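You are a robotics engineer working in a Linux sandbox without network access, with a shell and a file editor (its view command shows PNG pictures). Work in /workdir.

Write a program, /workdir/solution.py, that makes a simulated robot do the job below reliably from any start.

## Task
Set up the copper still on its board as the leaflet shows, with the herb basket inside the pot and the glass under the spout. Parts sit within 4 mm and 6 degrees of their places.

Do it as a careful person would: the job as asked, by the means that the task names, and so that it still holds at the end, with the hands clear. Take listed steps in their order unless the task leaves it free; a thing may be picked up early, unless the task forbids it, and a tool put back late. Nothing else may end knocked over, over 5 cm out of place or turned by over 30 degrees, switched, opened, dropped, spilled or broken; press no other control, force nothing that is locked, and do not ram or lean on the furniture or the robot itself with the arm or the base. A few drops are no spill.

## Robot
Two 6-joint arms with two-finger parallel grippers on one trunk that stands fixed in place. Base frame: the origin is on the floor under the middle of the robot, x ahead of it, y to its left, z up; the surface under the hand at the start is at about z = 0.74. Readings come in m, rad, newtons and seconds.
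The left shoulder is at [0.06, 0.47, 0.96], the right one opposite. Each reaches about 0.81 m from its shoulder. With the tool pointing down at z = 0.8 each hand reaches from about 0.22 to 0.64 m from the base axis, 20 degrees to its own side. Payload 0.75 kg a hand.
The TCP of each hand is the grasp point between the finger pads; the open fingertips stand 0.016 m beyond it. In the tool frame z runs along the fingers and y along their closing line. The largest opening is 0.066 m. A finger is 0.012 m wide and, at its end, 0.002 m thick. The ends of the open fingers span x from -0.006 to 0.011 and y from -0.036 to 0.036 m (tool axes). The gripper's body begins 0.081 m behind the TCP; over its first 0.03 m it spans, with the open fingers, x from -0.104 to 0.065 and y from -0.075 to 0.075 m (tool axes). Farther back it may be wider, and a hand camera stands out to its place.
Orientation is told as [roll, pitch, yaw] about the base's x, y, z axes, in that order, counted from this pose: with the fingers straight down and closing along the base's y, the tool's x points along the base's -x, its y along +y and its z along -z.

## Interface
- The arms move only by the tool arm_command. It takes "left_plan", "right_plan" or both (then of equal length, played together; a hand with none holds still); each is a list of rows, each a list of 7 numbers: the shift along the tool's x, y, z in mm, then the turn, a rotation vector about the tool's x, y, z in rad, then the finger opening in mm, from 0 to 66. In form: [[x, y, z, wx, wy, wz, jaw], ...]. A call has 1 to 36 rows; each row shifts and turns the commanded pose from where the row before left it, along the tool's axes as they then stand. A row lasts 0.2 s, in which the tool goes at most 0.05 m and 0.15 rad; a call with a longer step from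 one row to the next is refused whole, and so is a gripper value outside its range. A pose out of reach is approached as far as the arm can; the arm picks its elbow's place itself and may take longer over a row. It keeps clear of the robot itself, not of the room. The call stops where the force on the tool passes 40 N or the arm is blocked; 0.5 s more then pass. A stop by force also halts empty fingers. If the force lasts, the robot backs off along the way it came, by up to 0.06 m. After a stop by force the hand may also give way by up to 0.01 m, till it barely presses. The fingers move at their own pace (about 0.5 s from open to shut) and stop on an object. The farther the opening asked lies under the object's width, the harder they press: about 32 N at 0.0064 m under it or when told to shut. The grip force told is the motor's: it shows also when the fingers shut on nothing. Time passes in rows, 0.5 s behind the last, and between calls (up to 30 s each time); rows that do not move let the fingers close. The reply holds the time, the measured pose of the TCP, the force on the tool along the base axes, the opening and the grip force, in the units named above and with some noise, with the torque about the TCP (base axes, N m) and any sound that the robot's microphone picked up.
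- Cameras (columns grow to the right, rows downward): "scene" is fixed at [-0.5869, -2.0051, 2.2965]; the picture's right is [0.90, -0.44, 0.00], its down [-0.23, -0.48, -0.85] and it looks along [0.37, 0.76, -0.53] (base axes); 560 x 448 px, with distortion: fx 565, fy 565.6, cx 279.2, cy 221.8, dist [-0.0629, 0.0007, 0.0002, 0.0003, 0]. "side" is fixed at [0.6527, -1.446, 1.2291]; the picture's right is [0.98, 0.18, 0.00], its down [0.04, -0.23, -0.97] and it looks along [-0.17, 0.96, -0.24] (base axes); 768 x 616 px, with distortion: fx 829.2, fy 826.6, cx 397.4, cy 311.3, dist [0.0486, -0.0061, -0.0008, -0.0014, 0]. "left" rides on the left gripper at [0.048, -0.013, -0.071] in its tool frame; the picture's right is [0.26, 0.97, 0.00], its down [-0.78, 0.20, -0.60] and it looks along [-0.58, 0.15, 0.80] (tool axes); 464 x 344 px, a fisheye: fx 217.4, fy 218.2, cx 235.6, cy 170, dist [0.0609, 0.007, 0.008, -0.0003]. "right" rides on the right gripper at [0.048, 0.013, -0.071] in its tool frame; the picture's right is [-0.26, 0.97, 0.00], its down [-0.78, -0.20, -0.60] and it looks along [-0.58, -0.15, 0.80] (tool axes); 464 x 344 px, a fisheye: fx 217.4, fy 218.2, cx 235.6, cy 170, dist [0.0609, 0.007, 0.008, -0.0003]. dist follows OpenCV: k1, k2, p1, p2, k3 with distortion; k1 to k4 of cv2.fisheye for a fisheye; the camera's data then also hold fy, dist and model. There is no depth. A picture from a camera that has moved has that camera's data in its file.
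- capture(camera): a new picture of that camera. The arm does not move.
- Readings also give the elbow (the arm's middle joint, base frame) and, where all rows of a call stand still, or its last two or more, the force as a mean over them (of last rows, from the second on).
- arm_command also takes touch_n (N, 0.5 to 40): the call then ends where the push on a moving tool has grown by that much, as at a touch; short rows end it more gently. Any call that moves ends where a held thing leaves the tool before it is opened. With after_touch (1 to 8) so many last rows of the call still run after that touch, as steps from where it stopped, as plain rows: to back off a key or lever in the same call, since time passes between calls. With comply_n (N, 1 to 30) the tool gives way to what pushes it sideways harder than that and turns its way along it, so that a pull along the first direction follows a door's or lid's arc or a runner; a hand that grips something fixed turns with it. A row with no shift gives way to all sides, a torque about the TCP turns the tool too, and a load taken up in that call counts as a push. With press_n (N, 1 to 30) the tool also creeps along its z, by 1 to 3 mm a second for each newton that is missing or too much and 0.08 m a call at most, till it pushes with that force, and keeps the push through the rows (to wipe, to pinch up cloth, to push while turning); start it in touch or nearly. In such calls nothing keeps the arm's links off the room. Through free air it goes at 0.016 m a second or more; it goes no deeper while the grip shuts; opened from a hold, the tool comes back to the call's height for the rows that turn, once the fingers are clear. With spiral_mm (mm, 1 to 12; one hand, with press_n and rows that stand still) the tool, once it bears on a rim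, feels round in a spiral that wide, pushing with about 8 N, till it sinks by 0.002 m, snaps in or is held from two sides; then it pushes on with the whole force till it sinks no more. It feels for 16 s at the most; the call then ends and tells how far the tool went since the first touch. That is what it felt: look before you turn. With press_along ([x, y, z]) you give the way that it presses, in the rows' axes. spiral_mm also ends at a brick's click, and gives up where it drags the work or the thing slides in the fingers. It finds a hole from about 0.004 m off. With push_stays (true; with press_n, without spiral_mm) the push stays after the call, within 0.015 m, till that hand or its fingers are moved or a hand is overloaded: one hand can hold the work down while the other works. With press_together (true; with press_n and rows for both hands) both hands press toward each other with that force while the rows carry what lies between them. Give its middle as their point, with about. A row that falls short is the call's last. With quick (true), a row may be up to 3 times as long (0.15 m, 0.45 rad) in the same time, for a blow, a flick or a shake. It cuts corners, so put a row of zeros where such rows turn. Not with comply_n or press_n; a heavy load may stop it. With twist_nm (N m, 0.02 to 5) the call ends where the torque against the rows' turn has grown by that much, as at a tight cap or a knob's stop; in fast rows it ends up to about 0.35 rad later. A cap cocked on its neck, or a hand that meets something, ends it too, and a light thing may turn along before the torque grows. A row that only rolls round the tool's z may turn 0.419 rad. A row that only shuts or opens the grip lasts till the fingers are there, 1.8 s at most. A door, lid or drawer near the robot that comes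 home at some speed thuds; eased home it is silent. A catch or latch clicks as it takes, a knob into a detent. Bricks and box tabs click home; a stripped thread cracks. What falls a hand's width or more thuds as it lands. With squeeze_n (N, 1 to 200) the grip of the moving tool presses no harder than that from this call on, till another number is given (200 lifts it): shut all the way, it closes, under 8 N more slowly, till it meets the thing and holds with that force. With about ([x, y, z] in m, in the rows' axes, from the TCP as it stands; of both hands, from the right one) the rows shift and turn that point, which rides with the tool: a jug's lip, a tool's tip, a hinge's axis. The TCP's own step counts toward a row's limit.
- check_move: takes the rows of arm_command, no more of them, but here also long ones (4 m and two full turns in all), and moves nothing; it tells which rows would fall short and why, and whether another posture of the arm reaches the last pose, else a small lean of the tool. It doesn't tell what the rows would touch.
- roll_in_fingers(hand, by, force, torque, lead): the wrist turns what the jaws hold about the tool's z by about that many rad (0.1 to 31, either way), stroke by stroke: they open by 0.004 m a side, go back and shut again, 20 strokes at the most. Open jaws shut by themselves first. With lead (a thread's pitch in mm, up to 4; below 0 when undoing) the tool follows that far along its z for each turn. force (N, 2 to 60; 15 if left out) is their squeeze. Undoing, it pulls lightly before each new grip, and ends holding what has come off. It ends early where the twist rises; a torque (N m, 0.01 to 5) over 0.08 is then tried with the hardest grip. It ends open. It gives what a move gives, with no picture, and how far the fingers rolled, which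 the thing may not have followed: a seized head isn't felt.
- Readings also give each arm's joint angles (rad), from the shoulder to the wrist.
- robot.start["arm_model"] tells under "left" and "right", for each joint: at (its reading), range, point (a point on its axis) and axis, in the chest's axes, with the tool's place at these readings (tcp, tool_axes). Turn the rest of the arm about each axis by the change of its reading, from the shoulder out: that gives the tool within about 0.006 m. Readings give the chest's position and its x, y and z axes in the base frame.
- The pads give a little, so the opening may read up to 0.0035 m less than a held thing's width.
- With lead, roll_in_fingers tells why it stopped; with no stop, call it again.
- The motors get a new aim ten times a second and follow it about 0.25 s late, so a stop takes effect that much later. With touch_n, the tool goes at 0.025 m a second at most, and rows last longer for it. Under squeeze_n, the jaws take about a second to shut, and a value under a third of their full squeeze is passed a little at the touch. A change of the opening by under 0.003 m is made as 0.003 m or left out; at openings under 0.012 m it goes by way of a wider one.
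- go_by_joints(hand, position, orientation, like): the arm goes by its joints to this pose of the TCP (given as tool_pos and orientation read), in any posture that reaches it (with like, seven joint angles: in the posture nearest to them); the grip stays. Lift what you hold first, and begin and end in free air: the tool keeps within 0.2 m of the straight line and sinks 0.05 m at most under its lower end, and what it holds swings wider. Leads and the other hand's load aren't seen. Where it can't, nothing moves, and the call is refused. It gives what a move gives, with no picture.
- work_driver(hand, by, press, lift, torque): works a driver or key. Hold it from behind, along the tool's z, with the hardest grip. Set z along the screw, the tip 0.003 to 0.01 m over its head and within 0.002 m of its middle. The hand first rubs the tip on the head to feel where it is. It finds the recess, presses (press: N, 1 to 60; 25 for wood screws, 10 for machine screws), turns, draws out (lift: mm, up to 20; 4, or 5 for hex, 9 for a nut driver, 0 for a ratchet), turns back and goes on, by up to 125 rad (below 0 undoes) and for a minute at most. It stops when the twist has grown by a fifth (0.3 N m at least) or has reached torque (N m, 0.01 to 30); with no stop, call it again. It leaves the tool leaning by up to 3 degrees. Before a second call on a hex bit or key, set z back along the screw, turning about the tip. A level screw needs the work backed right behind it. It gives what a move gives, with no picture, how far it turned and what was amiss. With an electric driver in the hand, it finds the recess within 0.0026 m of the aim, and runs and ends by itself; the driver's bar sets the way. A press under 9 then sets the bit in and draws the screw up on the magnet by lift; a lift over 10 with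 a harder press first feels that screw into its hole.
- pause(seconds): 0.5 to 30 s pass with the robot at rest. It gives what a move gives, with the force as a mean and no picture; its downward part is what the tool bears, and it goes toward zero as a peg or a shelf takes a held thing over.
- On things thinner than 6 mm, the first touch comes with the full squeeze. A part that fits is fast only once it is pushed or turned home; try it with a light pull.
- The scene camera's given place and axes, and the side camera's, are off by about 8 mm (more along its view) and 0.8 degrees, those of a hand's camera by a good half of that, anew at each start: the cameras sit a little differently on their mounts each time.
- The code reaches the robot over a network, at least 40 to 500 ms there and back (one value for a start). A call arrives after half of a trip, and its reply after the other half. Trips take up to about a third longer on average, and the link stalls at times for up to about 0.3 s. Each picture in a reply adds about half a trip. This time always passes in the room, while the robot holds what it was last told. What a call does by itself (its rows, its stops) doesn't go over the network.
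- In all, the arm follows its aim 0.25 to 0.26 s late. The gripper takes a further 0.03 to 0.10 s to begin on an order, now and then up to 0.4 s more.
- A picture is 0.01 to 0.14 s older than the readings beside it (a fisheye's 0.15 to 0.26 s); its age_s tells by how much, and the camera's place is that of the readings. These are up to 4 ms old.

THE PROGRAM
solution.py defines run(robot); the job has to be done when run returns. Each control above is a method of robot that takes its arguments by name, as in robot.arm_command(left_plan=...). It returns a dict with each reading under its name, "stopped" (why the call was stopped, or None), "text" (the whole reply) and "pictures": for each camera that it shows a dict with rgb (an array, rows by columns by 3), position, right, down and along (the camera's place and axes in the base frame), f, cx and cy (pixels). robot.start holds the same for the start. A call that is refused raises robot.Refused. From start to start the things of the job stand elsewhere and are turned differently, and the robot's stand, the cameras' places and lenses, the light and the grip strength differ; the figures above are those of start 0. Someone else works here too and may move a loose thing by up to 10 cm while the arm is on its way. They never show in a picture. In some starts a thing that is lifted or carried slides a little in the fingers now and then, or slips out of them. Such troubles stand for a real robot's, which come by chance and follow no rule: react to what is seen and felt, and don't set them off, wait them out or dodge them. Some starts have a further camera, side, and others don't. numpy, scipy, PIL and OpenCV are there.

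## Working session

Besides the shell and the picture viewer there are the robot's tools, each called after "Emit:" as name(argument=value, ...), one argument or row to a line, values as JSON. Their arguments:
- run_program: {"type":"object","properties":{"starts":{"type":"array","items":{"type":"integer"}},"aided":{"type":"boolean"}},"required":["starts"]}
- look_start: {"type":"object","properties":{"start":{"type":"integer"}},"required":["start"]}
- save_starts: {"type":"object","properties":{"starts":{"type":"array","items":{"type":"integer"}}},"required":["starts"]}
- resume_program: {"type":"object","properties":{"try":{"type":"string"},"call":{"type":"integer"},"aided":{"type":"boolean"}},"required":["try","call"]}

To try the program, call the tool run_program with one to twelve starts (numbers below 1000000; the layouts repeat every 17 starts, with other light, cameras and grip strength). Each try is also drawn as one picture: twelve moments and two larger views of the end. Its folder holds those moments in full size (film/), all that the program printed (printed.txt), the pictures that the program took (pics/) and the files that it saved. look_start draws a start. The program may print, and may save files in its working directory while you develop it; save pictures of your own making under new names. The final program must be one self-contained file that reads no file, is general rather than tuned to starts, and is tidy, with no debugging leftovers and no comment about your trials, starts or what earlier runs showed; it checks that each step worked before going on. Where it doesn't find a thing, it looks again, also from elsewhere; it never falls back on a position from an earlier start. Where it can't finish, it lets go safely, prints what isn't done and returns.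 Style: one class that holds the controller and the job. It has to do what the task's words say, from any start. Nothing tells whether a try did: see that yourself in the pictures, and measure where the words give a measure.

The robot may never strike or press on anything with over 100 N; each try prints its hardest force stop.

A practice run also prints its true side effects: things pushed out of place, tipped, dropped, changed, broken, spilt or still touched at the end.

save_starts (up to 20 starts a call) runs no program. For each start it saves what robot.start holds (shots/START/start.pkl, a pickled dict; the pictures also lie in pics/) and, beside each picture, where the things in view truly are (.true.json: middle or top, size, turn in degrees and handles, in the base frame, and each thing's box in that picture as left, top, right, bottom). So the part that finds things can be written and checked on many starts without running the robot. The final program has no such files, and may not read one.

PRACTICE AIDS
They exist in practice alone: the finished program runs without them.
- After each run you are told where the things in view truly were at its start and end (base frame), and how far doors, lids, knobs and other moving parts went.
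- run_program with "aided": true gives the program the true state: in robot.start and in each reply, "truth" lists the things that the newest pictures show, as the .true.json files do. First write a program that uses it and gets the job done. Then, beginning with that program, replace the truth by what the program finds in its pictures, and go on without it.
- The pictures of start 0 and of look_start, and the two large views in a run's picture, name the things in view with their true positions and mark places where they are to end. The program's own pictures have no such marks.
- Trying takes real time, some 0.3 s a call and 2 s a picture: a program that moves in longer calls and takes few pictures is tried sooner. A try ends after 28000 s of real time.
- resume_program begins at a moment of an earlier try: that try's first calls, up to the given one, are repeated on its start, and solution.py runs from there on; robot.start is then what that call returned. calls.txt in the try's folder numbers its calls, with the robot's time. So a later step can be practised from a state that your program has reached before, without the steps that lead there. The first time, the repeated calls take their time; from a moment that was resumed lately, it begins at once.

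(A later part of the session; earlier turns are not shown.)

```bash
cd /workdir; export OMP_NUM_THREADS=1 OPENBLAS_NUM_THREADS=1; python dev/z28.py 036 2>&1 | tail -30; cat dev/lg.sh; python dev/sum.py 036 | tail -60
```

```text
036_start211  thermometer 1.4 tilt 4 dy 0 est 1.3 cooler 0.9 tilt 0 dy -4
burner 8 mean [ 0.13 -0.04] dist [1.04 1.48 1.84] tilt 0.0 yaw 0.0 est [0.74 1.05 1.24]
trivet 8 mean [-0.05  0.17] dist [0.74 1.01 1.35] tilt 0.0 yaw 1.0000000000000269 est [0.84 1.18 1.23]
pot 8 mean [-0.16  0.44] dist [1.11 1.9  1.95] tilt 0.0 yaw 0.0 est [1.58 1.88 2.09]
basket 8 mean [-0.51  0.29] dist [1.88 2.56 2.7 ] tilt 0.0 yaw 0.0 est [1.96 3.14 3.55]
head 8 mean [-0.8   0.12] dist [1.82 2.07 2.31] tilt 0.0 yaw 0.0 est [1.92 2.43 2.46]
thermometer 8 mean [-0.3   0.12] dist [1.36 2.29 2.77] tilt 4.0 yaw 0.0 est [1.6  2.74 2.82]
glass 8 mean [0.1  0.12] dist [0.83 1.72 2.26] tilt 0.0 yaw 0.0 est [0.8  1.19 1.75]
cooler 8 mean [ 0.39 -0.58] dist [1.07 1.77 1.93] tilt 0.0 yaw 4.000000000000005 est 
pipe 8 mean [-0.09 -0.12] dist [1.26 1.86 2.32] tilt 0.0 yaw 0.9999999999999887 est 
#!/bin/bash
# lg.sh RUN from to [keep-regex]
grep -v "!! None" /workdir/runs/$1/log.txt | awk -v a=$2 -v b=$3 '$1>=a && $1<=b' | python3 -c "
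import sys,re
keep=sys.argv[1].split(',')
for l in sys.stdin:
    if ' look ' in l:
        h,*r=l.rstrip().split(' | '); w=h.split(); l=' '.join(w[:1]+w[3:4]+[x for x in w[4:] if not re.match(r'[a-z]{3,4}\??\d',x) or x[:3] in keep])+' '+' '.join(r)
    print(l.rstrip().replace('   ',' ')[:170])
" "$4"
## 036_start209
  46 burn 90s low1 slide1 sup70/79 (0.0 -0.3 -0.6) 46:l60
  81 triv 75s low1 slide0 sup70/79 (0.5 -0.7 -0.3) yaw 0.1 81:l45
  121 pot 61s low1 slide0 sup68/77 (0.9 0.3 0.5) 121:l83
  156 bask 62s low1 slide1 sup65/70 (2.5 -1.4 -0.0) 156:l75
  199 head 70s low1 slide0 sup47/82 (-0.1 0.6 0.1) 199:l83; 217:MOVED basket (-2.0 2.0 0.0)
  245 glas 152s low2 slide1 sup6/88 (-0.4 -0.4 0.4) 245:l37; 250:MOVED glass (-63.0 -32.0 0.0); 251:glass is not where it was; 255:FIND; 262:l60
  316 cool 133s low1 slide0 sup70/79 (0.5 0.6 0.8) yaw -0.5 329:r45
  379 pipe 156s low1 slide35 sup75/89 (-0.3 -0.3 -0.5) yaw -0.2 379:r15; 396:l74
  460 ther 107s low1 slide2 sup67/89 (-0.5 -0.3 0.7) 460:r8; 475:l90
  521 revi 54s low0 slide0 sup0/0  
   536 1060 END wall 1575 mem 341
## 036_start211
  46 burn 85s low1 slide1 sup63/80 (0.8 -0.4 -0.1) 46:l15
  83 triv 58s low1 slide0 sup74/77 (0.4 -0.0 -0.5) yaw 0.1 83:l8
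  119 pot 82s low3 slide0 sup62/72 (-0.2 1.3 -0.0) 119:l22
  176 bask 120s low1 slide0 sup4/79 (1.3 -0.7 -0.2) 176:l23; 181:MOVED basket (-48.0 -54.0 0.0); 182:basket is not where it was; 186:FIND; 193:l22
  238 head 80s low1 slide0 sup67/72 (0.2 0.1 -0.0) 238:l45
  288 glas 100s low1 slide1 sup71/84 (0.7 0.1 -0.7) 288:r68
  329 cool 145s low1 slide0 sup58/79 (-1.9 1.4 -0.1) yaw 0.8 329:r7; 344:SET_; 353:l75
  405 pipe 128s low2 slide0 sup77/87 (-0.8 0.6 -0.2) yaw -0.2 405:r83
  469 ther 79s low1 slide1 sup40/90 (0.0 0.3 0.4) 469:r68
  520 revi 54s low0 slide0 sup0/0  
   535 1031 END wall 1561 mem 341
## 036_start212
  46 burn 152s low1 slide1 sup14/81 (0.2 -0.5 -0.4) 46:l53; 50:MOVED burner (51.0 65.0 0.0); 51:burner is not where it was; 55:FIND; 62:l52
  110 triv 64s low1 slide1 sup64/79 (-0.0 -0.0 -0.3) yaw 0.2 110:l45
  146 pot 69s low1 slide0 sup71/79 (-0.4 -0.3 0.5) 146:l75
  186 bask 63s low1 slide0 sup61/77 (0.4 -0.3 0.2) 186:l60
  227 head 83s low1 slide0 sup68/79 (0.5 -0.1 -0.5) 227:l52
  276 glas 110s low1 slide0 sup60/84 (1.4 -0.3 -1.3) 276:r15
  323 cool 77s low1 slide0 sup61/81 (-0.2 0.6 -0.2) yaw 0.3 323:r15
  366 pipe 134s low2 slide1 sup69/83 (-0.7 0.9 -0.5) yaw 0.3 366:r75
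  433 ther 99s low1 slide3 sup58/86 (-0.6 1.0 1.0) 433:r60
  488 revi 56s low0 slide0 sup0/0  
   503 1011 END wall 1484 mem 341
## 036_start213
  46 burn 89s low1 slide1 sup75/81 (-0.4 -0.9 -0.4) 46:l60
  80 triv 89s low1 slide0 sup73/84 (0.3 0.1 -0.1) yaw 0.2 80:l45
  125 pot 87s low1 slide0 sup66/75 (0.6 -0.3 0.3) 125:l83; 140:left arm finds no free way
  164 bask 99s low1 slide1 sup58/73 (-0.3 0.2 0.6) 164:l67
  220 head 94s low1 slide1 sup67/80 (-0.3 0.6 -0.2) 220:l75
  269 glas 91s low1 slide1 sup72/90 (0.1 -0.5 -0.0) 269:r15
  312 cool 163s low1 slide0 sup69/81 (-0.0 -0.2 0.8) yaw 0.3 326:r30
  384 pipe 129s low1 slide1 sup81/87 (-0.4 1.2 -0.5) yaw -0.0 384:r90; 400:MOVED rest (0.0 -2.0 0.0)
  440 ther 86s low1 slide0 sup78/89 (0.1 0.5 0.5) 440:l67
  486 revi 43s low0 slide0 sup0/0  
   499 1078 END wall 1533 mem 340
## 036_start214
  46 burn 97s low1 slide1 sup64/79 (0.1 0.6 -0.1) 46:l38
  80 triv 83s low1 slide0 sup78/80 (-0.5 -0.5 -0.4) yaw 0.0 80:l37
  117 pot 98s low1 slide0 sup69/78 (0.8 -0.5 0.1) 117:l68
  162 bask 102s low1 slide0 sup54/75 (0.0 -1.4 0.1) 162:l45
  211 head 81s low1 slide1 sup69/81 (-0.1 -0.0 0.2) 211:l60; 243:MOVED basket (2.0 1.0 0.0)
  252 glas 151s low1 slide1 sup61/82 (-0.6 -0.4 -0.8) 252:l30
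  294 cool 104s low1 slide0 sup70/77 (0.5 0.8 0.0) yaw 1.1 294:r45
  343 pipe 132s low1 slide1 sup66/72 (-1.1 -0.3 0.3) yaw -0.2 343:r52
  400 ther 109s low1 slide1 sup64/88 (-0.5 -0.1 0.7) 400:r68
  445 revi 60s low0 slide0 sup0/0  
   459 1135 END wall 1652 mem 341
```

```bash
cd /workdir; python dev/sum.py 036 | head -45; cat runs/036_start208/printed.txt | head -30; cat src/6e_job.py
```

```text
## 036_start204
  46 burn 132s low1 slide5 sup44/83 (0.9 -0.2 -0.6) 46:l60; 48:MOVED pot (-25.0 83.0 0.0); 60:FIND
  90 triv 180s low2 slide1 sup70/81 (-0.3 -0.7 -0.4) yaw 0.0 90:l45; 104:!the held thing left the tool; the co; 106:left arm was stopped: stopped in r; 111:FIND; 118:l47
  173 pot 67s low1 slide0 sup70/77 (0.7 -0.5 0.0) 173:l75
  207 bask 80s low1 slide1 sup53/74 (0.8 0.0 0.4) 207:l67
  257 head 70s low1 slide1 sup66/83 (0.4 -0.8 -0.2) 257:l68
  295 glas 81s low1 slide1 sup56/86 (-0.2 -0.8 -0.2) 295:r8
  331 cool 73s low1 slide2 sup67/84 (-1.0 0.2 -0.2) yaw -0.7 331:r15
  370 pipe 120s low1 slide1 sup65/87 (-1.8 1.0 -0.6) yaw 0.3 370:r45
  441 ther 155s low2 slide1 sup46/87 (0.4 -0.5 0.7) 441:r52; 487:r70
  529 revi 52s low0 slide0 sup0/0  
   543 1119 END wall 1570 mem 340
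## 036_start207
  46 burn 146s low1 slide3 sup44/80 (0.6 0.2 0.1) 46:l15; 61:SET_; 70:r15
  110 triv 130s low1 slide4 sup35/83 (0.9 0.0 -0.5) yaw -0.2 110:l0; 127:SET_; 136:r30
  184 pot 91s low2 slide3 sup26/83 (-0.0 0.5 0.6) 184:r75; 200:!the force on the tool passed its lim
  241 bask 95s low1 slide3 sup36/76 (1.1 0.2 0.4) 241:r67
  296 head 66s low1 slide0 sup40/75 (-0.1 0.1 0.5) 296:r30
  334 glas 76s low1 slide0 sup70/93 (0.5 0.9 -0.1) 334:r15
  371 cool 69s low1 slide0 sup69/85 (-0.5 1.1 -0.1) yaw -0.5 371:r8
  412 pipe 93s low2 slide4 sup62/85 (-0.8 1.1 -0.4) yaw 0.4 412:r23
  470 ther 98s low2 slide1 sup73/89 (-0.4 -0.6 0.7) 470:r45
  530 revi 51s low0 slide0 sup0/0  
   545 1017 END wall 1494 mem 340
## 036_start208
  46 burn 87s low1 slide1 sup73/79 (0.3 -0.0 -0.3) 46:l60
  80 triv 101s low1 slide0 sup75/80 (0.4 -0.8 -0.3) yaw -0.1 80:l45
  133 pot 184s low1 slide5 sup32/82 (-1.2 -0.0 0.3) 133:l15; 148:SET_; 149:!the held thing left the tool; the co; 151:left arm was stopped: stopped in r; 155:FIND; 162:l0; 173:SET_; 182:r52
  227 bask 87s low1 slide8 sup39/78 (1.4 1.0 0.6) 227:l75
  276 head 76s low1 slide0 sup68/82 (-1.1 0.4 -0.3) 276:l82
  314 glas 79s low1 slide0 sup72/84 (0.2 0.2 -0.3) 314:l38
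  351 cool 79s low1 slide0 sup71/83 (-0.6 0.5 0.4) yaw 0.0 351:r30
  394 pipe 256s low1 slide1 sup76/86 (-0.4 0.5 -0.4) yaw -0.1 394:r75; 421:!the force on the tool passed its lim; 423:right arm was stopped: stopped in ; 431:!the force on the tool passed its lim; 435:!the force on the tool passed its lim; 438:!the force on the tool passed its lim; 440:right arm was stopped: stopped in ; 460:!the force on the tool passed its lim; 462:right arm was stopped: stopped in 
  501 ther 94s low1 slide1 sup68/89 (0.8 -0.4 0.5) 501:r60
  555 revi 54s low0 slide0 sup0/0  
   570 1200 END wall 1689 mem 341
## 036_start209
  46 burn 90s low1 slide1 sup70/79 (0.0 -0.3 -0.6) 46:l60
  81 triv 75s low1 slide0 sup70/79 (0.5 -0.7 -0.3) yaw 0.1 81:l45
  121 pot 61s low1 slide0 sup68/77 (0.9 0.3 0.5) 121:l83
  156 bask 62s low1 slide1 sup65/70 (2.5 -1.4 -0.0) 156:l75
  199 head 70s low1 slide0 sup47/82 (-0.1 0.6 0.1) 199:l83; 217:MOVED basket (-2.0 2.0 0.0)
  245 glas 152s low2 slide1 sup6/88 (-0.4 -0.4 0.4) 245:l37; 250:MOVED glass (-63.0 -32.0 0.0); 251:glass is not where it was; 255:FIND; 262:l60
  316 cool 133s low1 slide0 sup70/79 (0.5 0.6 0.8) yaw -0.5 329:r45
  379 pipe 156s low1 slide35 sup75/89 (-0.3 -0.3 -0.5) yaw -0.2 379:r15; 396:l74
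Trouble with the pot: the left arm was stopped: stopped in row 6 (left hand): the held thing left the tool; the commanded pose is now the measured one
Trouble with the pipe: the right arm was stopped: stopped in row 3 (right hand): the force on the tool passed its limit at 40 N (the readings are from after the stop); the commanded pose is now the measured one
Trouble with the pipe: the right arm was stopped: stopped in row 3 (right hand): the force on the tool passed its limit at 40 N (the readings are from after the stop); the commanded pose is now the measured one
Trouble with the pipe: the right arm was stopped: stopped in row 3 (right hand): the force on the tool passed its limit at 40 N (the readings are from after the stop); the commanded pose is now the measured one
Trouble with the pipe: the right arm was stopped: stopped in row 3 (right hand): the force on the tool passed its limit at 40 N (the readings are from after the stop); the commanded pose is now the measured one
The still is set up.
home: 9 wall 1689

    # ------------------------------------------------------------ looking for things

    def free_hands(self, point):
        """The empty hands, the nearest to a point first."""
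        return sorted((hand for hand in HANDS if not self.load_of(hand)),
                      key=lambda hand: np.linalg.norm(SHOULDER[hand] - point))

    def tour(self, repeat=0):
        """Takes pictures all over the table with the empty hands; each repeat does so from other places."""
        views, hands = [], self.free_hands(SHOULDER["left"])
        self.jaw.update(dict.fromkeys(hands, OPEN))
        for hand in HANDS:
            self.park(hand)
        for hand in hands:
            for x, y, z, azimuth, tilt in SURVEY:
                place = (np.array([x, y, z]) + repeat * SURVEY_SHIFT) * [1, SIDE[hand], 1]
                tool = frame(place, aimed(azimuth * SIDE[hand] * DEG, tilt * DEG))
                with suppress(Failure):
                    if room(hand, tool, OPEN, self.scene(hand)) > 0.025:
                        self.travel(hand, tool)
                        views.append(self.look(hand) if self.anchor else self.picture(hand))
            self.park(hand)
        return views

    def survey(self):
        for repeat in range(3):
            views = self.tour(repeat)
            middle = [view for hand in HANDS for view in [view for view in views if view.hand == hand][:3]]
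            with suppress(Failure):
                return self.make_sense(views, middle)
        raise Impasse("the board is nowhere to be seen")

    def lose(self, name):
        """Drops a part from the known ones; its last pose tells where to look for it."""
        if name in self.anchor:
            if name in self.unproven:
                self.mirages[name].append(self.pose(name)[:3, 3])
            if name not in self.unproven or name not in self.last_seen:
                self.last_seen[name] = self.pose(name)
            del self.anchor[name]
            self.held_by.pop(name, None)
            self.done.discard(name)

    def look_round(self, name):
        """Looks for a part round its last place, from more and more sides, and stays above where it may be."""
        model, views = SHAPES[name], []
        centre = np.r_[apply(self.last_seen[name], middle_of(name))[:2], TABLE]
        radius = np.linalg.norm((model.high - model.low)[:2]) / 2
        area = np.mgrid[-0.3:0.3:0.012, -0.3:0.3:0.012, 0:1].reshape(3, -1).T
        self.unsafe = centre + UP * model.high[2] + area[np.linalg.norm(area, axis=1) < 0.11 + radius]
        hands = self.free_hands(centre)
        for round_of_looks in ((hands[0],) * 3, (hands[0], hands[-1], hands[-1])):
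            for hand in round_of_looks:
                with suppress(Failure):
                    self.park(OTHER[hand])
                    views.append(self.watch(hand, centre, [], [view.way for view in views], dip=0.9,
                                            distances=0.8 * radius + np.array([0.22, 0.27, 0.33, 0.39])))
            self.search([name], views, centre, fallen=True)
            if name in self.anchor:
                break
        self.unsafe = area[:0]
        return views

    def find_again(self, name):
        """Looks for a part round the spot where it was last seen, and then everywhere."""
        self.searches[name] += 1
        views = self.look_round(name) if name in self.last_seen else []
        if name not in self.anchor or len(self.mirages[name]) % 3 == 2:
            self.anchor.pop(name, None)
            views += self.tour(self.searches[name] - 1)
            self.replay(views, list(self.anchor))
            self.search([name], views, fallen=True)
        if name in self.anchor:
            self.replay(views, [name])
            self.searches[name] = 0

    def take_stock(self):
        """Sees to it that all things on the table are where they are thought to be."""
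        suspects = self.suspects()
        for hand in HANDS if suspects else ():
            with suppress(Failure):
                self.withdraw(hand)
        for name in suspects:
            self.suspicion[name] = 0
            if name in self.done and "board" not in suspects:
                self.inspect(name, self.free_hands(self.pose(name)[:3, 3])[:1])
            else:
                self.lose(name)
        for name in COLOUR_OF:
            while name not in self.anchor and self.searches[name] < (1 if name in ("holder", "rest") else 2):
                self.find_again(name)

    def check_scene(self):
        for name in self.suspects():
            raise Failure(f"the {name} seems to have moved")

    def make_out_spout(self):
        """Looks at the cooler from all sides until it is clear where its spout points."""
        views = []
        while self.clarity["cooler"] < 15:
            supports = [view.fits["cooler"].support for view in views if "cooler" in view.fits]
            if len(views) == 6 or len(views) >= 2 and max(supports, default=0) < 0.4:
                raise Lost("cooler")
            middle = apply(self.pose("cooler"), UP * 0.03)
            ways = [view.way for view in views]
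            views.append(self.watch(self.free_hands(middle)[0], middle, ["cooler"], ways, dip=0.7))
            pose, self.clarity["cooler"] = self.best_turn("cooler", self.pose("cooler"), views)
            self.believe("cooler", pose, self.resting_doubt("cooler", pose, 2, 4))

    def sees(self, hand, name):
        fit = self.look(hand).fits.get(name)
        return bool(fit and fit.good)

    def confirm(self, hand, name):
        """Makes sure that a part is where it is thought to be, or near it. One in the fingers is still there."""
        for shift, turn in [(0, 0), (4, 4)] + [(8, 15), (4, 25)] * (name in self.held_by):
            self.loosen(name, self.play_of(name, shift, turn) * (shift > 0))
            if self.sees(hand, name):
                return
        if name not in self.held_by or self.is_empty(self.held_by[name], name):
            raise Lost(name)

    def inspect(self, name, hands):
        """Makes sure of a part's pose from where the hands are, or else from other places."""
        if any([self.sees(hand, name) for hand in hands]):
            return
        ways, top = [], apply(self.pose(name), UP * SHAPES[name].high[2] * 0.7)
        self.loosen(name, spread(3, 3))
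        for hand in (*hands, *hands):
            with suppress(Failure):
                view = self.watch(hand, top, [name], ways)
                ways.append(view.way)
                if name in view.fits and view.fits[name].good:
                    return
        raise Lost(name)

    def play_of(self, name, shift, turn):
        """The covariance of a part that may have shifted and turned by so many mm and degrees."""
        if name not in self.held_by:
            return self.resting_doubt(name, self.pose(name), shift, turn)
        about_pads = carried(frame(-PAD) @ self.own_pose(name))
        return about_pads @ spread([shift, 0.3 * shift, shift], [0.4 * turn, turn, 0.4 * turn]) @ about_pads.T

    # ------------------------------------------------------------ handling

    def approach(self, hand, name, grasp):
        """Brings the open fingers round a part, looking again at each step."""
        afar = raised(backed(self.pose(name) @ grasp, 0.09), 0.03)
        if np.isfinite(self.strains(hand, afar)) and room(hand, afar, self.jaw[hand], self.scene(hand)) > 0.02:
            self.travel(hand, afar)
            self.confirm(hand, name)
        self.travel(hand, backed(self.pose(name) @ grasp))
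        self.confirm(hand, name)
        self.check_scene()
        outside = self.tool(hand)
        try:
            for back, tolerance in ((0.024, 2 * MM), (0, 1.2 * MM)):
                self.settle(hand, backed(self.pose(name) @ grasp, back), tolerance)
                self.confirm(hand, name)
            if np.linalg.norm(gap(self.tool(hand), self.pose(name) @ grasp)[:3]) > 1.5 * MM:
                self.settle(hand, self.pose(name) @ grasp, MM)
        except Failure:
            self.glide(hand, outside)
            raise

    def pick(self, hand, name, index):
        """Takes a part from the table, from its seat or from the other hand."""
        part, giver, lift = PARTS[name], self.held_by.get(name), self.lift_for(name)
        if not giver:
            self.park(OTHER[hand])
        self.jaw[hand], self.attempt = part.opening[index], (hand, self.pose(name) @ part.frames[index])
        self.approach(hand, name, part.frames[index])
        in_hand = inverse(self.tool(hand)) @ self.pose(name)
        self.set_jaw(hand, 0)
        if not -7 * MM < self.width[hand] - part.width[index] < 3 * MM:
            self.set_jaw(hand, part.opening[index])
            self.glide(hand, backed(self.tool(hand)))
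            raise Failure(f"the fingers did not close on the {name}")
        self.believe(name, in_hand, spread(0.5, 0.5), hand)
        if giver:
            self.set_jaw(giver, self.release_opening(giver))
            self.glide(giver, backed(self.tool(giver)))
        else:
            self.glide(hand, raised(self.tool(hand), lift), learn=False)
        self.loosen(name, self.play_of(name, 1.5, 5))
        self.confirm(hand, name)

    def is_empty(self, hand, name):
        return self.width[hand] < max(0.3 * PARTS[name].width.min(), 2 * MM)

    def check_hold(self, hand, name):
        """Finds out how a part sits in the fingers after a move."""
        if self.is_empty(hand, name):
            raise Lost(name)
        self.loosen(name, self.play_of(name, 0.5, 1.5))
        self.confirm(hand, name)

    def lined_up(self, name, target):
        """The pose of a held part that has its leads where they are at the target; it may keep a small lean."""
        pose, leads = self.pose(name), PARTS[name].leads
        if name == "thermometer" or lean(inverse(target) @ pose) > 2 * DEG:
            return target
        now, wanted = apply(pose, leads), apply(target, leads)
        a, b = ((points - points.mean(0))[:, :2] @ [1, 1j] for points in (now, wanted))
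        return frame(wanted.mean(0)) @ spin(np.angle((b * a.conj()).sum())) @ frame(-now.mean(0)) @ pose

    def offset(self, name, target):
        """How far a part's leads are beside their places at the target, and how far above them."""
        misses = apply(self.pose(name), PARTS[name].leads) - apply(target, PARTS[name].leads)
        return np.linalg.norm(misses[:, :2], axis=1).max(), misses[:, 2].max()

    def bring(self, hand, name, pose, tolerance):
        """Brings a held part to a pose; its height matters less than its place."""
        tool = pose @ inverse(self.own_pose(name))
        if not np.isfinite(self.strains(hand, tool, -0.03)):
< truncated lines 269-280 >
... ["cooler"] * (name == "pipe")
        distances = (0.13,) * (name in ("basket", "thermometer")) + (0.17, 0.21, 0.26, 0.32)

        def above(height):
            return raised(self.seat(name) @ turn, height)

        self.travel(hand, above(part.entry + HOVER) @ inverse(self.own_pose(name)))
        self.check_hold(hand, name)
        mouth = apply(above(part.entry + 0.004), part.leads).mean(0)
        last = above(0) @ inverse(self.own_pose(name))
        ways = [last[:3, 1]] * (name == "thermometer")  # the second look is then along the fingers' closing line
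        drift = np.zeros(3)
        for attempt in range(4):
            self.check_scene()
            ways.append(self.watch(OTHER[hand], mouth, subjects, ways[-1:], [last, backed(last)], distances).way)
            self.check_scene()
            if lean(inverse(above(0)) @ self.pose(name)) > 12 * DEG:
                raise Failure(f"the {name} has turned in the fingers")
            hover = 4 * MM * self.unsteadiness(hand) if attempt else 9 * MM
            self.bring(hand, name, above(part.entry + hover), MM)
            self.look(hand)
            if attempt and self.line_up(hand, name, subjects, above):
                if self.lower(hand, name, above, drift):
                    return self.let_go(hand, name, self.seat(name)[2, 3])
                miss = (apply(self.pose(name), part.leads) - apply(above(0), part.leads)).mean(0)
                drift[:2] += 0.5 * miss[:2] * min(1, 4 * MM / np.linalg.norm(miss[:2]))
                self.glide(hand, raised(self.tool(hand), 0.007 - self.offset(name, above(part.entry))[1]), 0.3, False)
                self.loosen(name, self.play_of(name, 1, 6))
                self.check_hold(hand, name)
        raise Failure(f"the {name} does not go into its seat")

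    def line_up(self, hand, name, subjects, above):
        """Brings a part right over its seat; tells whether the watching camera bears that out."""
        entry, hover = PARTS[name].entry, 3 * MM * self.unsteadiness(hand)
        for tolerance in np.array([0.8, 0.8, 0.9, 1.1, 1.3, 1.5]) * MM:
            fits = self.look(OTHER[hand]).fits
            unsure = [subject for subject in subjects if subject in fits and fits[subject].support < UNSURE]
            beside, over = self.offset(name, above(entry))
            for subject in unsure:
                self.loosen(subject, self.play_of(subject, 2, 5))
            if not unsure:
                if beside < tolerance and over < 1.8 * hover:
                    break
                self.bring(hand, name, self.lined_up(name, above(entry + hover)), tolerance - 0.1 * MM)
            self.look(hand)
        return not unsure

    def lower(self, hand, name, above, drift):
        """Lowers a part step by step, aiming off against the arm's drift; tells whether it went down to its seat."""
        part = PARTS[name]
        heights = part.entry - np.array([6, 12, 25]) * MM
        for height in [*heights[heights > 3 * MM], part.release]:
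            goal = frame(-drift) @ self.lined_up(name, above(height))
            self.glide(hand, goal @ inverse(self.own_pose(name)), 0.2, learn=False)
            target = above(max(height, 0))
            held_up = self.offset(name, target)[1] > 2.5 * MM
            self.loosen(name, self.play_of(name, 1, 5 if held_up else 1))
            looks = [self.look(camera).fits for camera in (hand, OTHER[hand])]
            pushed = max((fits[part.support].support for fits in looks if part.support in fits), default=1) < UNSURE
            beside, over = self.offset(name, target)
            askew = lean(inverse(target) @ self.pose(name))
            lag = 3.5 if height == part.release else 7.5 if height < 6 * MM else 4.5  # deep in its seat it may rub
            if pushed or beside > 2.8 * MM or over > lag * MM or askew > 5 * DEG:
                return False
        return True

    def let_go(self, hand, name, height):
        """Opens the fingers and backs off; a part that is about upright comes to stand at that height."""
        pose = self.pose(name)
        unrest = spread(1.5, 4 if name == "thermometer" or lean(pose) > 5 * DEG else [1, 1, 2])
        if lean(pose) < 0.3:
            pose = frame([*pose[:2, 3], height]) @ spin(heading(pose))
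        self.set_jaw(hand, self.release_opening(hand))
        self.believe(name, pose, unrest)
        self.look(hand)
        self.glide(hand, backed(self.tool(hand)))
        self.loosen(name, unrest / 2)

    def plumb(self, name):
        """Measures the seated thermometer's lean, close up and level; a picture shows it only across its view."""
        dial, ways, seen = apply(self.pose(name), DIAL), [], []
        self.loosen(name, ABOUT_DIAL @ spread([1, 1, 0], 4) @ ABOUT_DIAL.T)
        for hand in self.free_hands(dial) * 2:
            with suppress(Failure):
                view = self.watch(hand, dial, [name, "pipe"], ways, distances=(0.12, 0.145, 0.18), dip=-0.3)
                ways.append(view.way)
                if name in view.fits and view.fits[name].good:
                    seen.append(unit(view.way[:2]))
            if len(seen) > 1 and np.linalg.svd(seen)[1][1] > 0.6:
                return

    def set_down(self, hand, name, pose):
        """Stands a held part on the table."""
        self.travel(hand, raised(pose, HOVER) @ inverse(self.own_pose(name)))
        self.check_hold(hand, name)
        self.bring(hand, name, raised(pose, 0.005), MM)
        self.look(hand)
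        self.glide(hand, self.lined_up(name, pose) @ inverse(self.own_pose(name)), 0.2, learn=False)
        self.let_go(hand, name, pose[2, 3])
        self.inspect(name, [hand])

    def put_away(self, hand, name):
        """Puts a held part on a free spot of the table, lying if it cannot stand."""
        scene, grip = self.clouds(), inverse(self.own_pose(name))
        lying = {"pipe": [[np.pi / 2, 0, 0], [-np.pi / 2, 0, 0]], "thermometer": [[63 * DEG, 0, 0]]}
        rests = [laid(name, turn) @ same for turn in lying.get(name, [np.zeros(3)]) for same in same_turns(name)[::8]]
        poses = np.array([frame([*spot[:2], 0]) @ spin(angle) @ rest for spot in free_spots(name, scene)[::3]
                          for angle in np.arange(0, 6.28, 0.5) for rest in rests]).reshape(-1, 4, 4)
        costs = self.reach_costs(hand, name, poses @ grip, HOVER)
        for i in np.argsort(costs)[:min(np.isfinite(costs).sum(), 3000):10]:
            if room(hand, poses[i] @ grip, self.release_opening(hand), scene) > 2 * MM:
                return self.set_down(hand, name, poses[i])
        raise Failure(f"there is no room for the {name}")

    def lay_off(self, hand, name):
        """Lowers a held part straight onto whatever is under it, and lets go."""
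        tool, scene, load = self.tool(hand), self.scene(hand), (SHAPES[name], self.own_pose(name))
        while room(hand, tool, self.width[hand], scene, load) > MM:
            tool = raised(tool, -MM)
        with suppress(Failure):
            self.glide(hand, tool, 0.3, learn=False)
        self.let_go(hand, name, (tool @ load[1])[2, 3])

    def give_way(self, hand, name):
        """After a stop under a heavy load: asks less of the shoulder from now on, and stands a low part down."""
        torque = shoulder_torques(hand, self.tool(hand), PARTS[name].mass)
        if torque > EASY_TORQUE:
            self.easy_torque[hand] = min(self.easy_torque[hand], torque - 1)
            if self.pose(name)[2, 3] < TABLE + 0.016:
                self.lay_off(hand, name)

    def withdraw(self, hand):
        """Takes a hand up and out of the way; an empty one opens first."""
        if not self.load_of(hand):
            self.set_jaw(hand, max(self.jaw[hand], self.release_opening(hand)))
        above = [tool for tool in self.escapes(hand, self.tool(hand)) if tool[2, 3] < 1.05]
        if above and self.tool(hand)[2, 3] < 0.92:
            with suppress(Failure):
                self.travel(hand, max(above, key=lambda tool: tool[2, 3]))
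        self.park(hand)

    def deliver(self, name):
        """Takes a held part to its seat, or as far as a stopover."""
        hand = self.held_by[name]
        self.park(OTHER[hand])
        holds = self.present_holds(name)
        way = self.best_way(name, {hand: holds})
        turn = way.tip @ same_turns(name)[way.hold]
        self.attempt = hand, (self.seat(name) if way.stopover is None else way.stopover) @ way.tip @ holds[0][way.hold]
        if way.stopover is None:
            self.insert(hand, name, turn)
            self.inspect(name, [hand, OTHER[hand]])
            if name == "thermometer":
                self.plumb(name)
        elif way.stopover[2, 3] < TABLE + 0.02:
            self.set_down(hand, name, way.stopover @ turn)
        else:
            self.travel(hand, way.stopover @ holds[0][way.hold])
            self.check_hold(hand, name)
            self.pick(*self.best_grasp(name))

    def is_home(self, name):
        """Whether a part sits in its seat; one that did so is allowed for the unrest of its estimate."""
        if name in self.held_by or name not in self.anchor or not self.has_seat(name):
            return False
        seat, pose = self.seat(name), self.pose(name)
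        turn = wrapped(heading(pose) - heading(seat), PERIOD[name]) if name in PERIOD else 0
        askew = max(abs(turn), lean(pose))
        if name == "thermometer":  # its lean is measured more closely, and shows also in how far the dial hangs over
            askew = max(askew, np.linalg.norm(apply(pose - seat, DIAL)[:2]) / (32 * MM)) - DEG
        shift, angle = (5.5 * MM, 6 * DEG) if name in self.done else (3.5 * MM, 3.5 * DEG)
        return np.linalg.norm(pose[:3, 3] - seat[:3, 3]) < shift and askew < angle

    def next_part(self):
        """The first part of the leaflet that is not in its place; one in the fingers goes first."""
        self.done = {name for name in PARTS if self.is_home(name)}
        return next((name for name in [*self.held_by, *PARTS] if name not in self.done), None)

    def topmost(self, name):
        """The part that has to come off first if this one is to be moved."""
        for cover in COVERS.get(name, ()):
            height = self.pose(cover)[2, 3] - TABLE if cover in self.anchor else 0
            if height > 0.12 or height > 0.015 and self.is_near_seat(cover):
                return self.topmost(cover)
        return name

    def measure(self, name):
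        """Takes a part's pose anew, from two sides."""
        middle, ways = apply(self.pose(name), middle_of(name)), []
        self.loosen(name, spread(2, 2))
        for hand in self.free_hands(middle):
            with suppress(Failure):
                ways.append(self.watch(hand, middle, [name], ways).way)

    def find_grasp(self, name):
        """Plans how to take a part; if there is no way, looks closer, and then searches for the part anew."""
        with suppress(Failure):
            return self.best_grasp(name)
        self.measure(name)
        try:
            return self.best_grasp(name)
        except Failure:
            self.unproven.add(name)
            self.lose(name)
            raise

    def advance(self, name):
        """Does the next thing that brings a part nearer to its seat."""
        self.take_stock()
        if name not in self.anchor or not self.has_seat(name):
            raise Impasse(f"the {name} or its seat is not to be seen within reach")
        if name not in self.held_by and self.topmost(name) != name:
            self.measure(name)
        if name != self.next_part():
            return
        if name in self.held_by:
            in_turn = self.done >= set(list(PARTS)[:list(PARTS).index(name)])
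            return self.deliver(name) if in_turn else self.put_away(self.held_by[name], name)
        name = self.topmost(name)
        if name == "cooler":
            self.make_out_spout()
        self.pick(*self.find_grasp(name))

    def review(self):
        """Looks at the finished still from both sides."""
        for name in PARTS:
            self.loosen(name, spread(0.7, 0.7))
        for hand in HANDS:
            self.park(OTHER[hand])
            middle = apply(self.pose("board"), UP * 0.15)
            ways = []
            for _ in range(2):
                ways.append(self.watch(hand, middle, ["pipe", "glass"], ways, distances=(0.28, 0.34, 0.4), dip=0.4).way)
        self.take_stock()

    def recover(self, failure):
        """After a failed step: draws empty hands back, and notes what has gone missing."""
        if self.attempt:
            self.shunned[self.attempt[0]].append(self.attempt[1])
        lost = [failure.name] if isinstance(failure, Lost) and failure.name not in self.held_by else []
        for name, hand in list(self.held_by.items()):
            self.set_jaw(hand, 0)
            if self.is_empty(hand, name):
                self.lose(name)
            elif isinstance(failure, Stopped) and failure.hand == hand:
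                with suppress(Failure):
                    self.give_way(hand, name)
        for hand in HANDS:
            if not self.load_of(hand):
                with suppress(Failure):
                    self.withdraw(hand)
        for name in lost:
            self.lose(name)

    def assemble(self):
        """Works through the leaflet until a last look finds all parts in their places."""
        steps, reviewed = Counter(), False
        while True:
            name, self.attempt = self.next_part(), None
            steps[name] += 1
            if name is None and (reviewed or steps[name] > 4):
                return
            if steps[name] > MOST_STEPS + 3 * (name in self.held_by):
                raise Impasse(f"the {name} cannot be brought to its place")
            try:
                self.advance(name) if name else self.review()
                reviewed = name is None
            except Failure as failure:
                print(f"Trouble with the {name or 'last look'}: {failure}")
                self.recover(failure)

    def finish(self):
        """Puts down what is still held, takes the hands away and tells what is not done."""
        for name, hand in list(self.held_by.items()):
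            for way in (self.put_away, self.put_away, self.lay_off):
                with suppress(Failure, self.robot.Refused):
                    if name in self.held_by:
                        way(hand, name)
        for hand in HANDS:
            with suppress(Failure, self.robot.Refused):
                self.withdraw(hand)
        undone = [name for name in PARTS if not self.is_home(name)]
        print("Not in place: " + ", ".join(undone) if undone else "The still is set up.")

    def build(self):
        try:
            self.take_control()
            self.survey()
            self.assemble()
        except (Impasse, Failure, self.robot.Refused) as reason:
            print(f"Giving up: {reason}")
        self.finish()


def run(robot):
    StillBuilder(robot).build()
```

```bash
cd /workdir; dev/lg.sh 036_start208 394 500 pip,hea,coo | cut -c1-190
```

```text
394 l cool74 pipe94 head72 seat (-0.6 0.5 0.4) yaw 0.0 lean 0.0 true z840 tilt 0 d(-1.5 0.7 0.9)
394 t796 ===== pipe wall 1171
394 t796 PICK right pipe tilt 75 at (52.0 0.0 116.8) from (61.9 -21.2 75.2) q (0.0 1.1 1.0 1.3 1.5 1.1)
398 r pipe82 head85 cool79 lean 0.1 true z752 tilt 0 d(-1.2 0.4 0.0)
400 r pipe80 cool83 lean 0.1 true z752 tilt 0 d(-1.2 0.4 -0.0)
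403 t850  drive r 1 err (1.2 -0.0 5.6) 0.7deg F(14.5 -0.5 -2.8)
404 t851  drive r 1 err (-0.2 0.1 5.2) 0.3deg F(-22.2 0.7 1.3)
405 r pipe82 cool88 lean 0.1 true z752 tilt 0 d(-1.2 0.4 -0.0)
407 t855  drive r 1 err (-2.0 0.9 -5.6) 0.6deg F(24.7 0.0 -7.9)
410 r pipe80 cool86 lean 0.1 true z752 tilt 0 d(-1.2 0.3 -0.0)
411 t860 jaw r 0 -> 13.5 F 32.9
413 r pipe81 head88 cool88 grip (52.3 -0.1 117.1) w13.5 lean 1.7 true z788 tilt 1 d(-1.5 -3.8 -0.6)
413 t862 INSERT right pipe
417 r pipe89 grip (51.7 -0.2 117.4) w13.5 seat (-0.7 -1.2 34.9) yaw -0.3 lean 0.9 true z953 tilt 2 d(-1.7 -0.8 2.1)
419 l pipe91 cool83 head82 grip (52.0 -0.1 118.2) w13.5 seat (2.5 -0.9 37.2) yaw -0.4 lean 2.1 true z954 tilt 2 d(1.7 0.7 3.3)
419 t892 watch az -86 dip 16 d 0.26
421 t896  !! stopped in row 3 (right hand): the force on the tool passed its limit at 40 N (the readings are from after the stop); the commanded pose is now the measured 
423 t898 FAIL in drive Stopped('the right arm was stopped: stopped in row 3 (right hand): the force on the tool passed its limit at 40 N (the readings are from after the 
423 t898 FAIL in drive Stopped('the right arm was stopped: stopped in row 3 (right hand): the force on the tool passed its limit at 40 N (the readings are from after the 
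423 t898 FAIL in insert Stopped('the right arm was stopped: stopped in row 3 (right hand): the force on the tool passed its limit at 40 N (the readings are from after the
423 t898 FAIL in advance Stopped('the right arm was stopped: stopped in row 3 (right hand): the force on the tool passed its limit at 40 N (the readings are from after th
423 t898 RECOVER
424 t899 jaw r 0 -> 13.5 F 32.8
425 t900 jaw l 66 -> 66.0 F 0.0
426 t906 INSERT right pipe
428 r pipe88 grip (51.8 -0.1 118.3) w13.5 seat (0.7 1.3 33.8) yaw -0.2 lean 0.5 true z953 tilt 1 d(-0.4 -0.4 0.9)
430 l pipe92 cool81 head78 grip (51.7 -0.1 118.2) w13.5 seat (1.4 0.7 34.3) yaw -0.1 lean 0.5 true z953 tilt 1 d(0.2 -0.9 1.5)
430 t923 watch az -71 dip 16 d 0.26
431 t924  !! stopped in row 3 (right hand): the force on the tool passed its limit at 40 N (the readings are from after the stop); the commanded pose is now the measured 
435 t929  !! stopped in row 4 (right hand): the force on the tool passed its limit at 40 N (the readings are from after the stop); the commanded pose is now the measured 
438 t932  !! stopped in row 3 (right hand): the force on the tool passed its limit at 40 N (the readings are from after the stop); the commanded pose is now the measured 
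440 t934 FAIL in drive Stopped('the right arm was stopped: stopped in row 3 (right hand): the force on the tool passed its limit at 40 N (the readings are from after the 
440 t934 FAIL in drive Stopped('the right arm was stopped: stopped in row 3 (right hand): the force on the tool passed its limit at 40 N (the readings are from after the 
440 t934 FAIL in drive Stopped('the right arm was stopped: stopped in row 3 (right hand): the force on the tool passed its limit at 40 N (the readings are from after the 
440 t934 FAIL in drive Stopped('the right arm was stopped: stopped in row 3 (right hand): the force on the tool passed its limit at 40 N (the readings are from after the 
440 t934 FAIL in insert Stopped('the right arm was stopped: stopped in row 3 (right hand): the force on the tool passed its limit at 40 N (the readings are from after the
440 t934 FAIL in advance Stopped('the right arm was stopped: stopped in row 3 (right hand): the force on the tool passed its limit at 40 N (the readings are from after th
440 t934 RECOVER
441 t935 jaw r 0 -> 13.5 F 32.6
442 t936 jaw l 66 -> 66.0 F 0.1
443 t942 INSERT right pipe
445 r pipe89 grip (51.4 -0.1 118.3) w13.5 seat (-0.1 0.1 36.4) yaw 0.1 lean 0.5 true z956 tilt 1 d(-1.2 -0.6 0.5)
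447 l pipe92 cool82 head77 grip (51.5 -0.1 118.3) w13.5 seat (0.9 0.4 37.6) yaw 0.2 lean 0.3 true z957 tilt 1 d(-0.3 -0.3 0.8)
447 t958 watch az -71 dip 16 d 0.26
451 r pipe89 grip (51.3 -0.1 118.2) w13.5 seat (-0.8 0.4 25.5) yaw -0.1 lean 0.2 true z946 tilt 0 d(-1.9 -1.3 -0.4)
453 l pipe83 cool75 head85 grip (51.3 -0.1 118.1) w13.5 seat (-0.1 0.9 26.0) yaw -0.1 lean 0.2 true z946 tilt 0 d(-1.3 -0.8 0.2)
453 t967 watch az -101 dip 1 d 0.26
454 t969  drive r 1 err (0.1 0.5 -6.3) 0.7deg F(-5.0 -9.1 -6.7)
455 r pipe89 grip (51.2 -0.1 118.1) w13.5 seat (-1.3 -0.7 20.4) yaw -0.1 lean 0.9 true z941 tilt 1 d(-2.5 -1.4 -0.4)
456 l pipe85 cool78 head84 grip (51.2 -0.1 118.1) w13.5 seat (-1.0 -0.7 20.4) yaw -0.1 lean 0.8 true z941 tilt 1 d(-2.3 -1.3 -0.4)
460 t975  !! stopped in row 3 (right hand): the force on the tool passed its limit at 40 N (the readings are from after the stop); the commanded pose is now the measured 
462 t977 FAIL in drive Stopped('the right arm was stopped: stopped in row 3 (right hand): the force on the tool passed its limit at 40 N (the readings are from after the 
462 t977 FAIL in drive Stopped('the right arm was stopped: stopped in row 3 (right hand): the force on the tool passed its limit at 40 N (the readings are from after the 
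462 t977 FAIL in insert Stopped('the right arm was stopped: stopped in row 3 (right hand): the force on the tool passed its limit at 40 N (the readings are from after the
462 t977 FAIL in advance Stopped('the right arm was stopped: stopped in row 3 (right hand): the force on the tool passed its limit at 40 N (the readings are from after th
462 t977 RECOVER
463 t978 jaw r 0 -> 13.5 F 32.6
464 t979 jaw l 66 -> 66.0 F 0.1
465 t986 INSERT right pipe
466 t997  drive r 1 err (0.7 0.2 -4.0) 0.4deg F(12.1 26.9 3.1)
467 r pipe87 grip (51.1 -0.1 118.2) w13.5 seat (0.5 -0.2 29.1) yaw 0.0 lean 0.6 true z949 tilt 1 d(-1.8 -0.8 0.3)
469 l pipe90 cool80 head77 grip (51.3 -0.1 118.2) w13.5 seat (1.1 -1.3 30.1) yaw 0.1 lean 0.5 true z950 tilt 1 d(-1.1 -0.9 0.2)
469 t1003 watch az -71 dip 16 d 0.26
470 t1004  !! stopped in row 3 (right hand): the force on the tool passed its limit at 40 N (the readings are from after the stop); the commanded pose is now the measured
472 t1006 FAIL in drive Stopped('the right arm was stopped: stopped in row 3 (right hand): the force on the tool passed its limit at 40 N (the readings are from after the
472 t1006 FAIL in drive Stopped('the right arm was stopped: stopped in row 3 (right hand): the force on the tool passed its limit at 40 N (the readings are from after the
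472 t1006 FAIL in insert Stopped('the right arm was stopped: stopped in row 3 (right hand): the force on the tool passed its limit at 40 N (the readings are from after th
472 t1006 FAIL in advance Stopped('the right arm was stopped: stopped in row 3 (right hand): the force on the tool passed its limit at 40 N (the readings are from after t
472 t1006 RECOVER
473 t1007 jaw r 0 -> 13.5 F 32.8
474 t1008 jaw l 66 -> 66.0 F 0.0
475 t1014 INSERT right pipe
477 r pipe89 grip (51.2 -0.1 118.2) w13.5 seat (-1.0 0.1 35.9) yaw -0.1 lean 0.3 true z956 tilt 0 d(-1.2 -0.6 0.1)
479 l pipe88 cool77 head77 grip (51.2 -0.1 118.3) w13.5 seat (0.0 -0.7 36.6) yaw -0.1 lean 0.5 true z956 tilt 0 d(-0.2 -1.4 0.8)
479 t1031 watch az -71 dip 16 d 0.26
480 t1032  drive r 1 err (-0.6 -1.1 -6.5) 0.8deg F(-7.0 -12.7 -9.0)
482 r pipe87 grip (51.1 -0.1 118.2) w13.5 seat (-0.8 -0.1 28.1) yaw -0.1 lean 0.0 true z948 tilt 0 d(-2.1 -0.8 0.2)
484 l pipe79 cool76 head84 grip (51.2 -0.1 118.1) w13.5 seat (-0.2 0.1 28.3) yaw -0.0 lean 0.2 true z948 tilt 0 d(-1.5 -0.6 0.5)
484 t1038 watch az -101 dip 1 d 0.21
486 r pipe87 grip (51.1 -0.1 118.1) w13.5 seat (0.1 -0.4 27.8) yaw -0.0 lean 0.3 true z948 tilt 0 d(-1.2 -0.1 -0.1)
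487 l pipe76 cool74 head85 grip (51.2 -0.1 118.1) w13.5 seat (0.4 -0.5 28.0) yaw -0.0 lean 0.3 true z948 tilt 0 d(-0.9 -0.1 0.2)
487 t1040 LOWER right pipe
489 r pipe87 grip (50.9 -0.1 118.3) w13.5 seat (-1.4 -0.3 8.7) yaw -0.2 lean 0.9 true z930 tilt 2 d(-1.8 -1.0 -1.1)
490 l pipe80 cool86 head85 grip (51.3 -0.1 118.1) w13.5 seat (-1.7 -0.1 8.7) yaw -0.1 lean 1.1 true z930 tilt 2 d(-2.1 -0.7 -1.1)
492 r pipe85 grip (51.2 -0.1 118.1) w13.5 seat (-0.7 -1.0 0.8) yaw -0.6 lean 1.1 true z922 tilt 2 d(-1.7 -0.3 -1.1)
493 l pipe85 cool82 head86 grip (51.2 -0.1 118.0) w13.5 seat (-0.9 -1.0 0.7) yaw -0.6 lean 1.2 true z922 tilt 2 d(-1.9 -0.3 -1.1)
494 t1047  drive r 1 err (-0.1 -0.8 3.2) 0.6deg F(-9.7 -22.6 -5.4)
495 r pipe86 grip (51.0 -0.2 118.1) w13.5 seat (-1.3 -1.6 1.2) yaw -0.7 lean 1.0 true z922 tilt 1 d(-2.3 -0.9 -0.6)
496 l pipe83 cool85 head86 grip (51.3 -0.1 118.0) w13.5 seat (-1.1 -1.7 1.3) yaw -0.7 lean 1.1 true z922 tilt 1 d(-2.2 -1.0 -0.5)
496 t1047 LET_GO right pipe
497 t1049 jaw r 28 -> 27.5 F 0.0
498 r pipe87 head68 cool95 seat (-0.5 -0.2 0.2) yaw -0.2 lean 0.3 true z920 tilt 0 d(-2.0 0.0 0.4)
499 t1052 INSPECT pipe
500 r pipe85 cool94 head67 seat (-1.7 0.6 0.5) yaw -0.1 lean 0.2 true z920 tilt 0 d(-3.1 0.8 0.6)
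```

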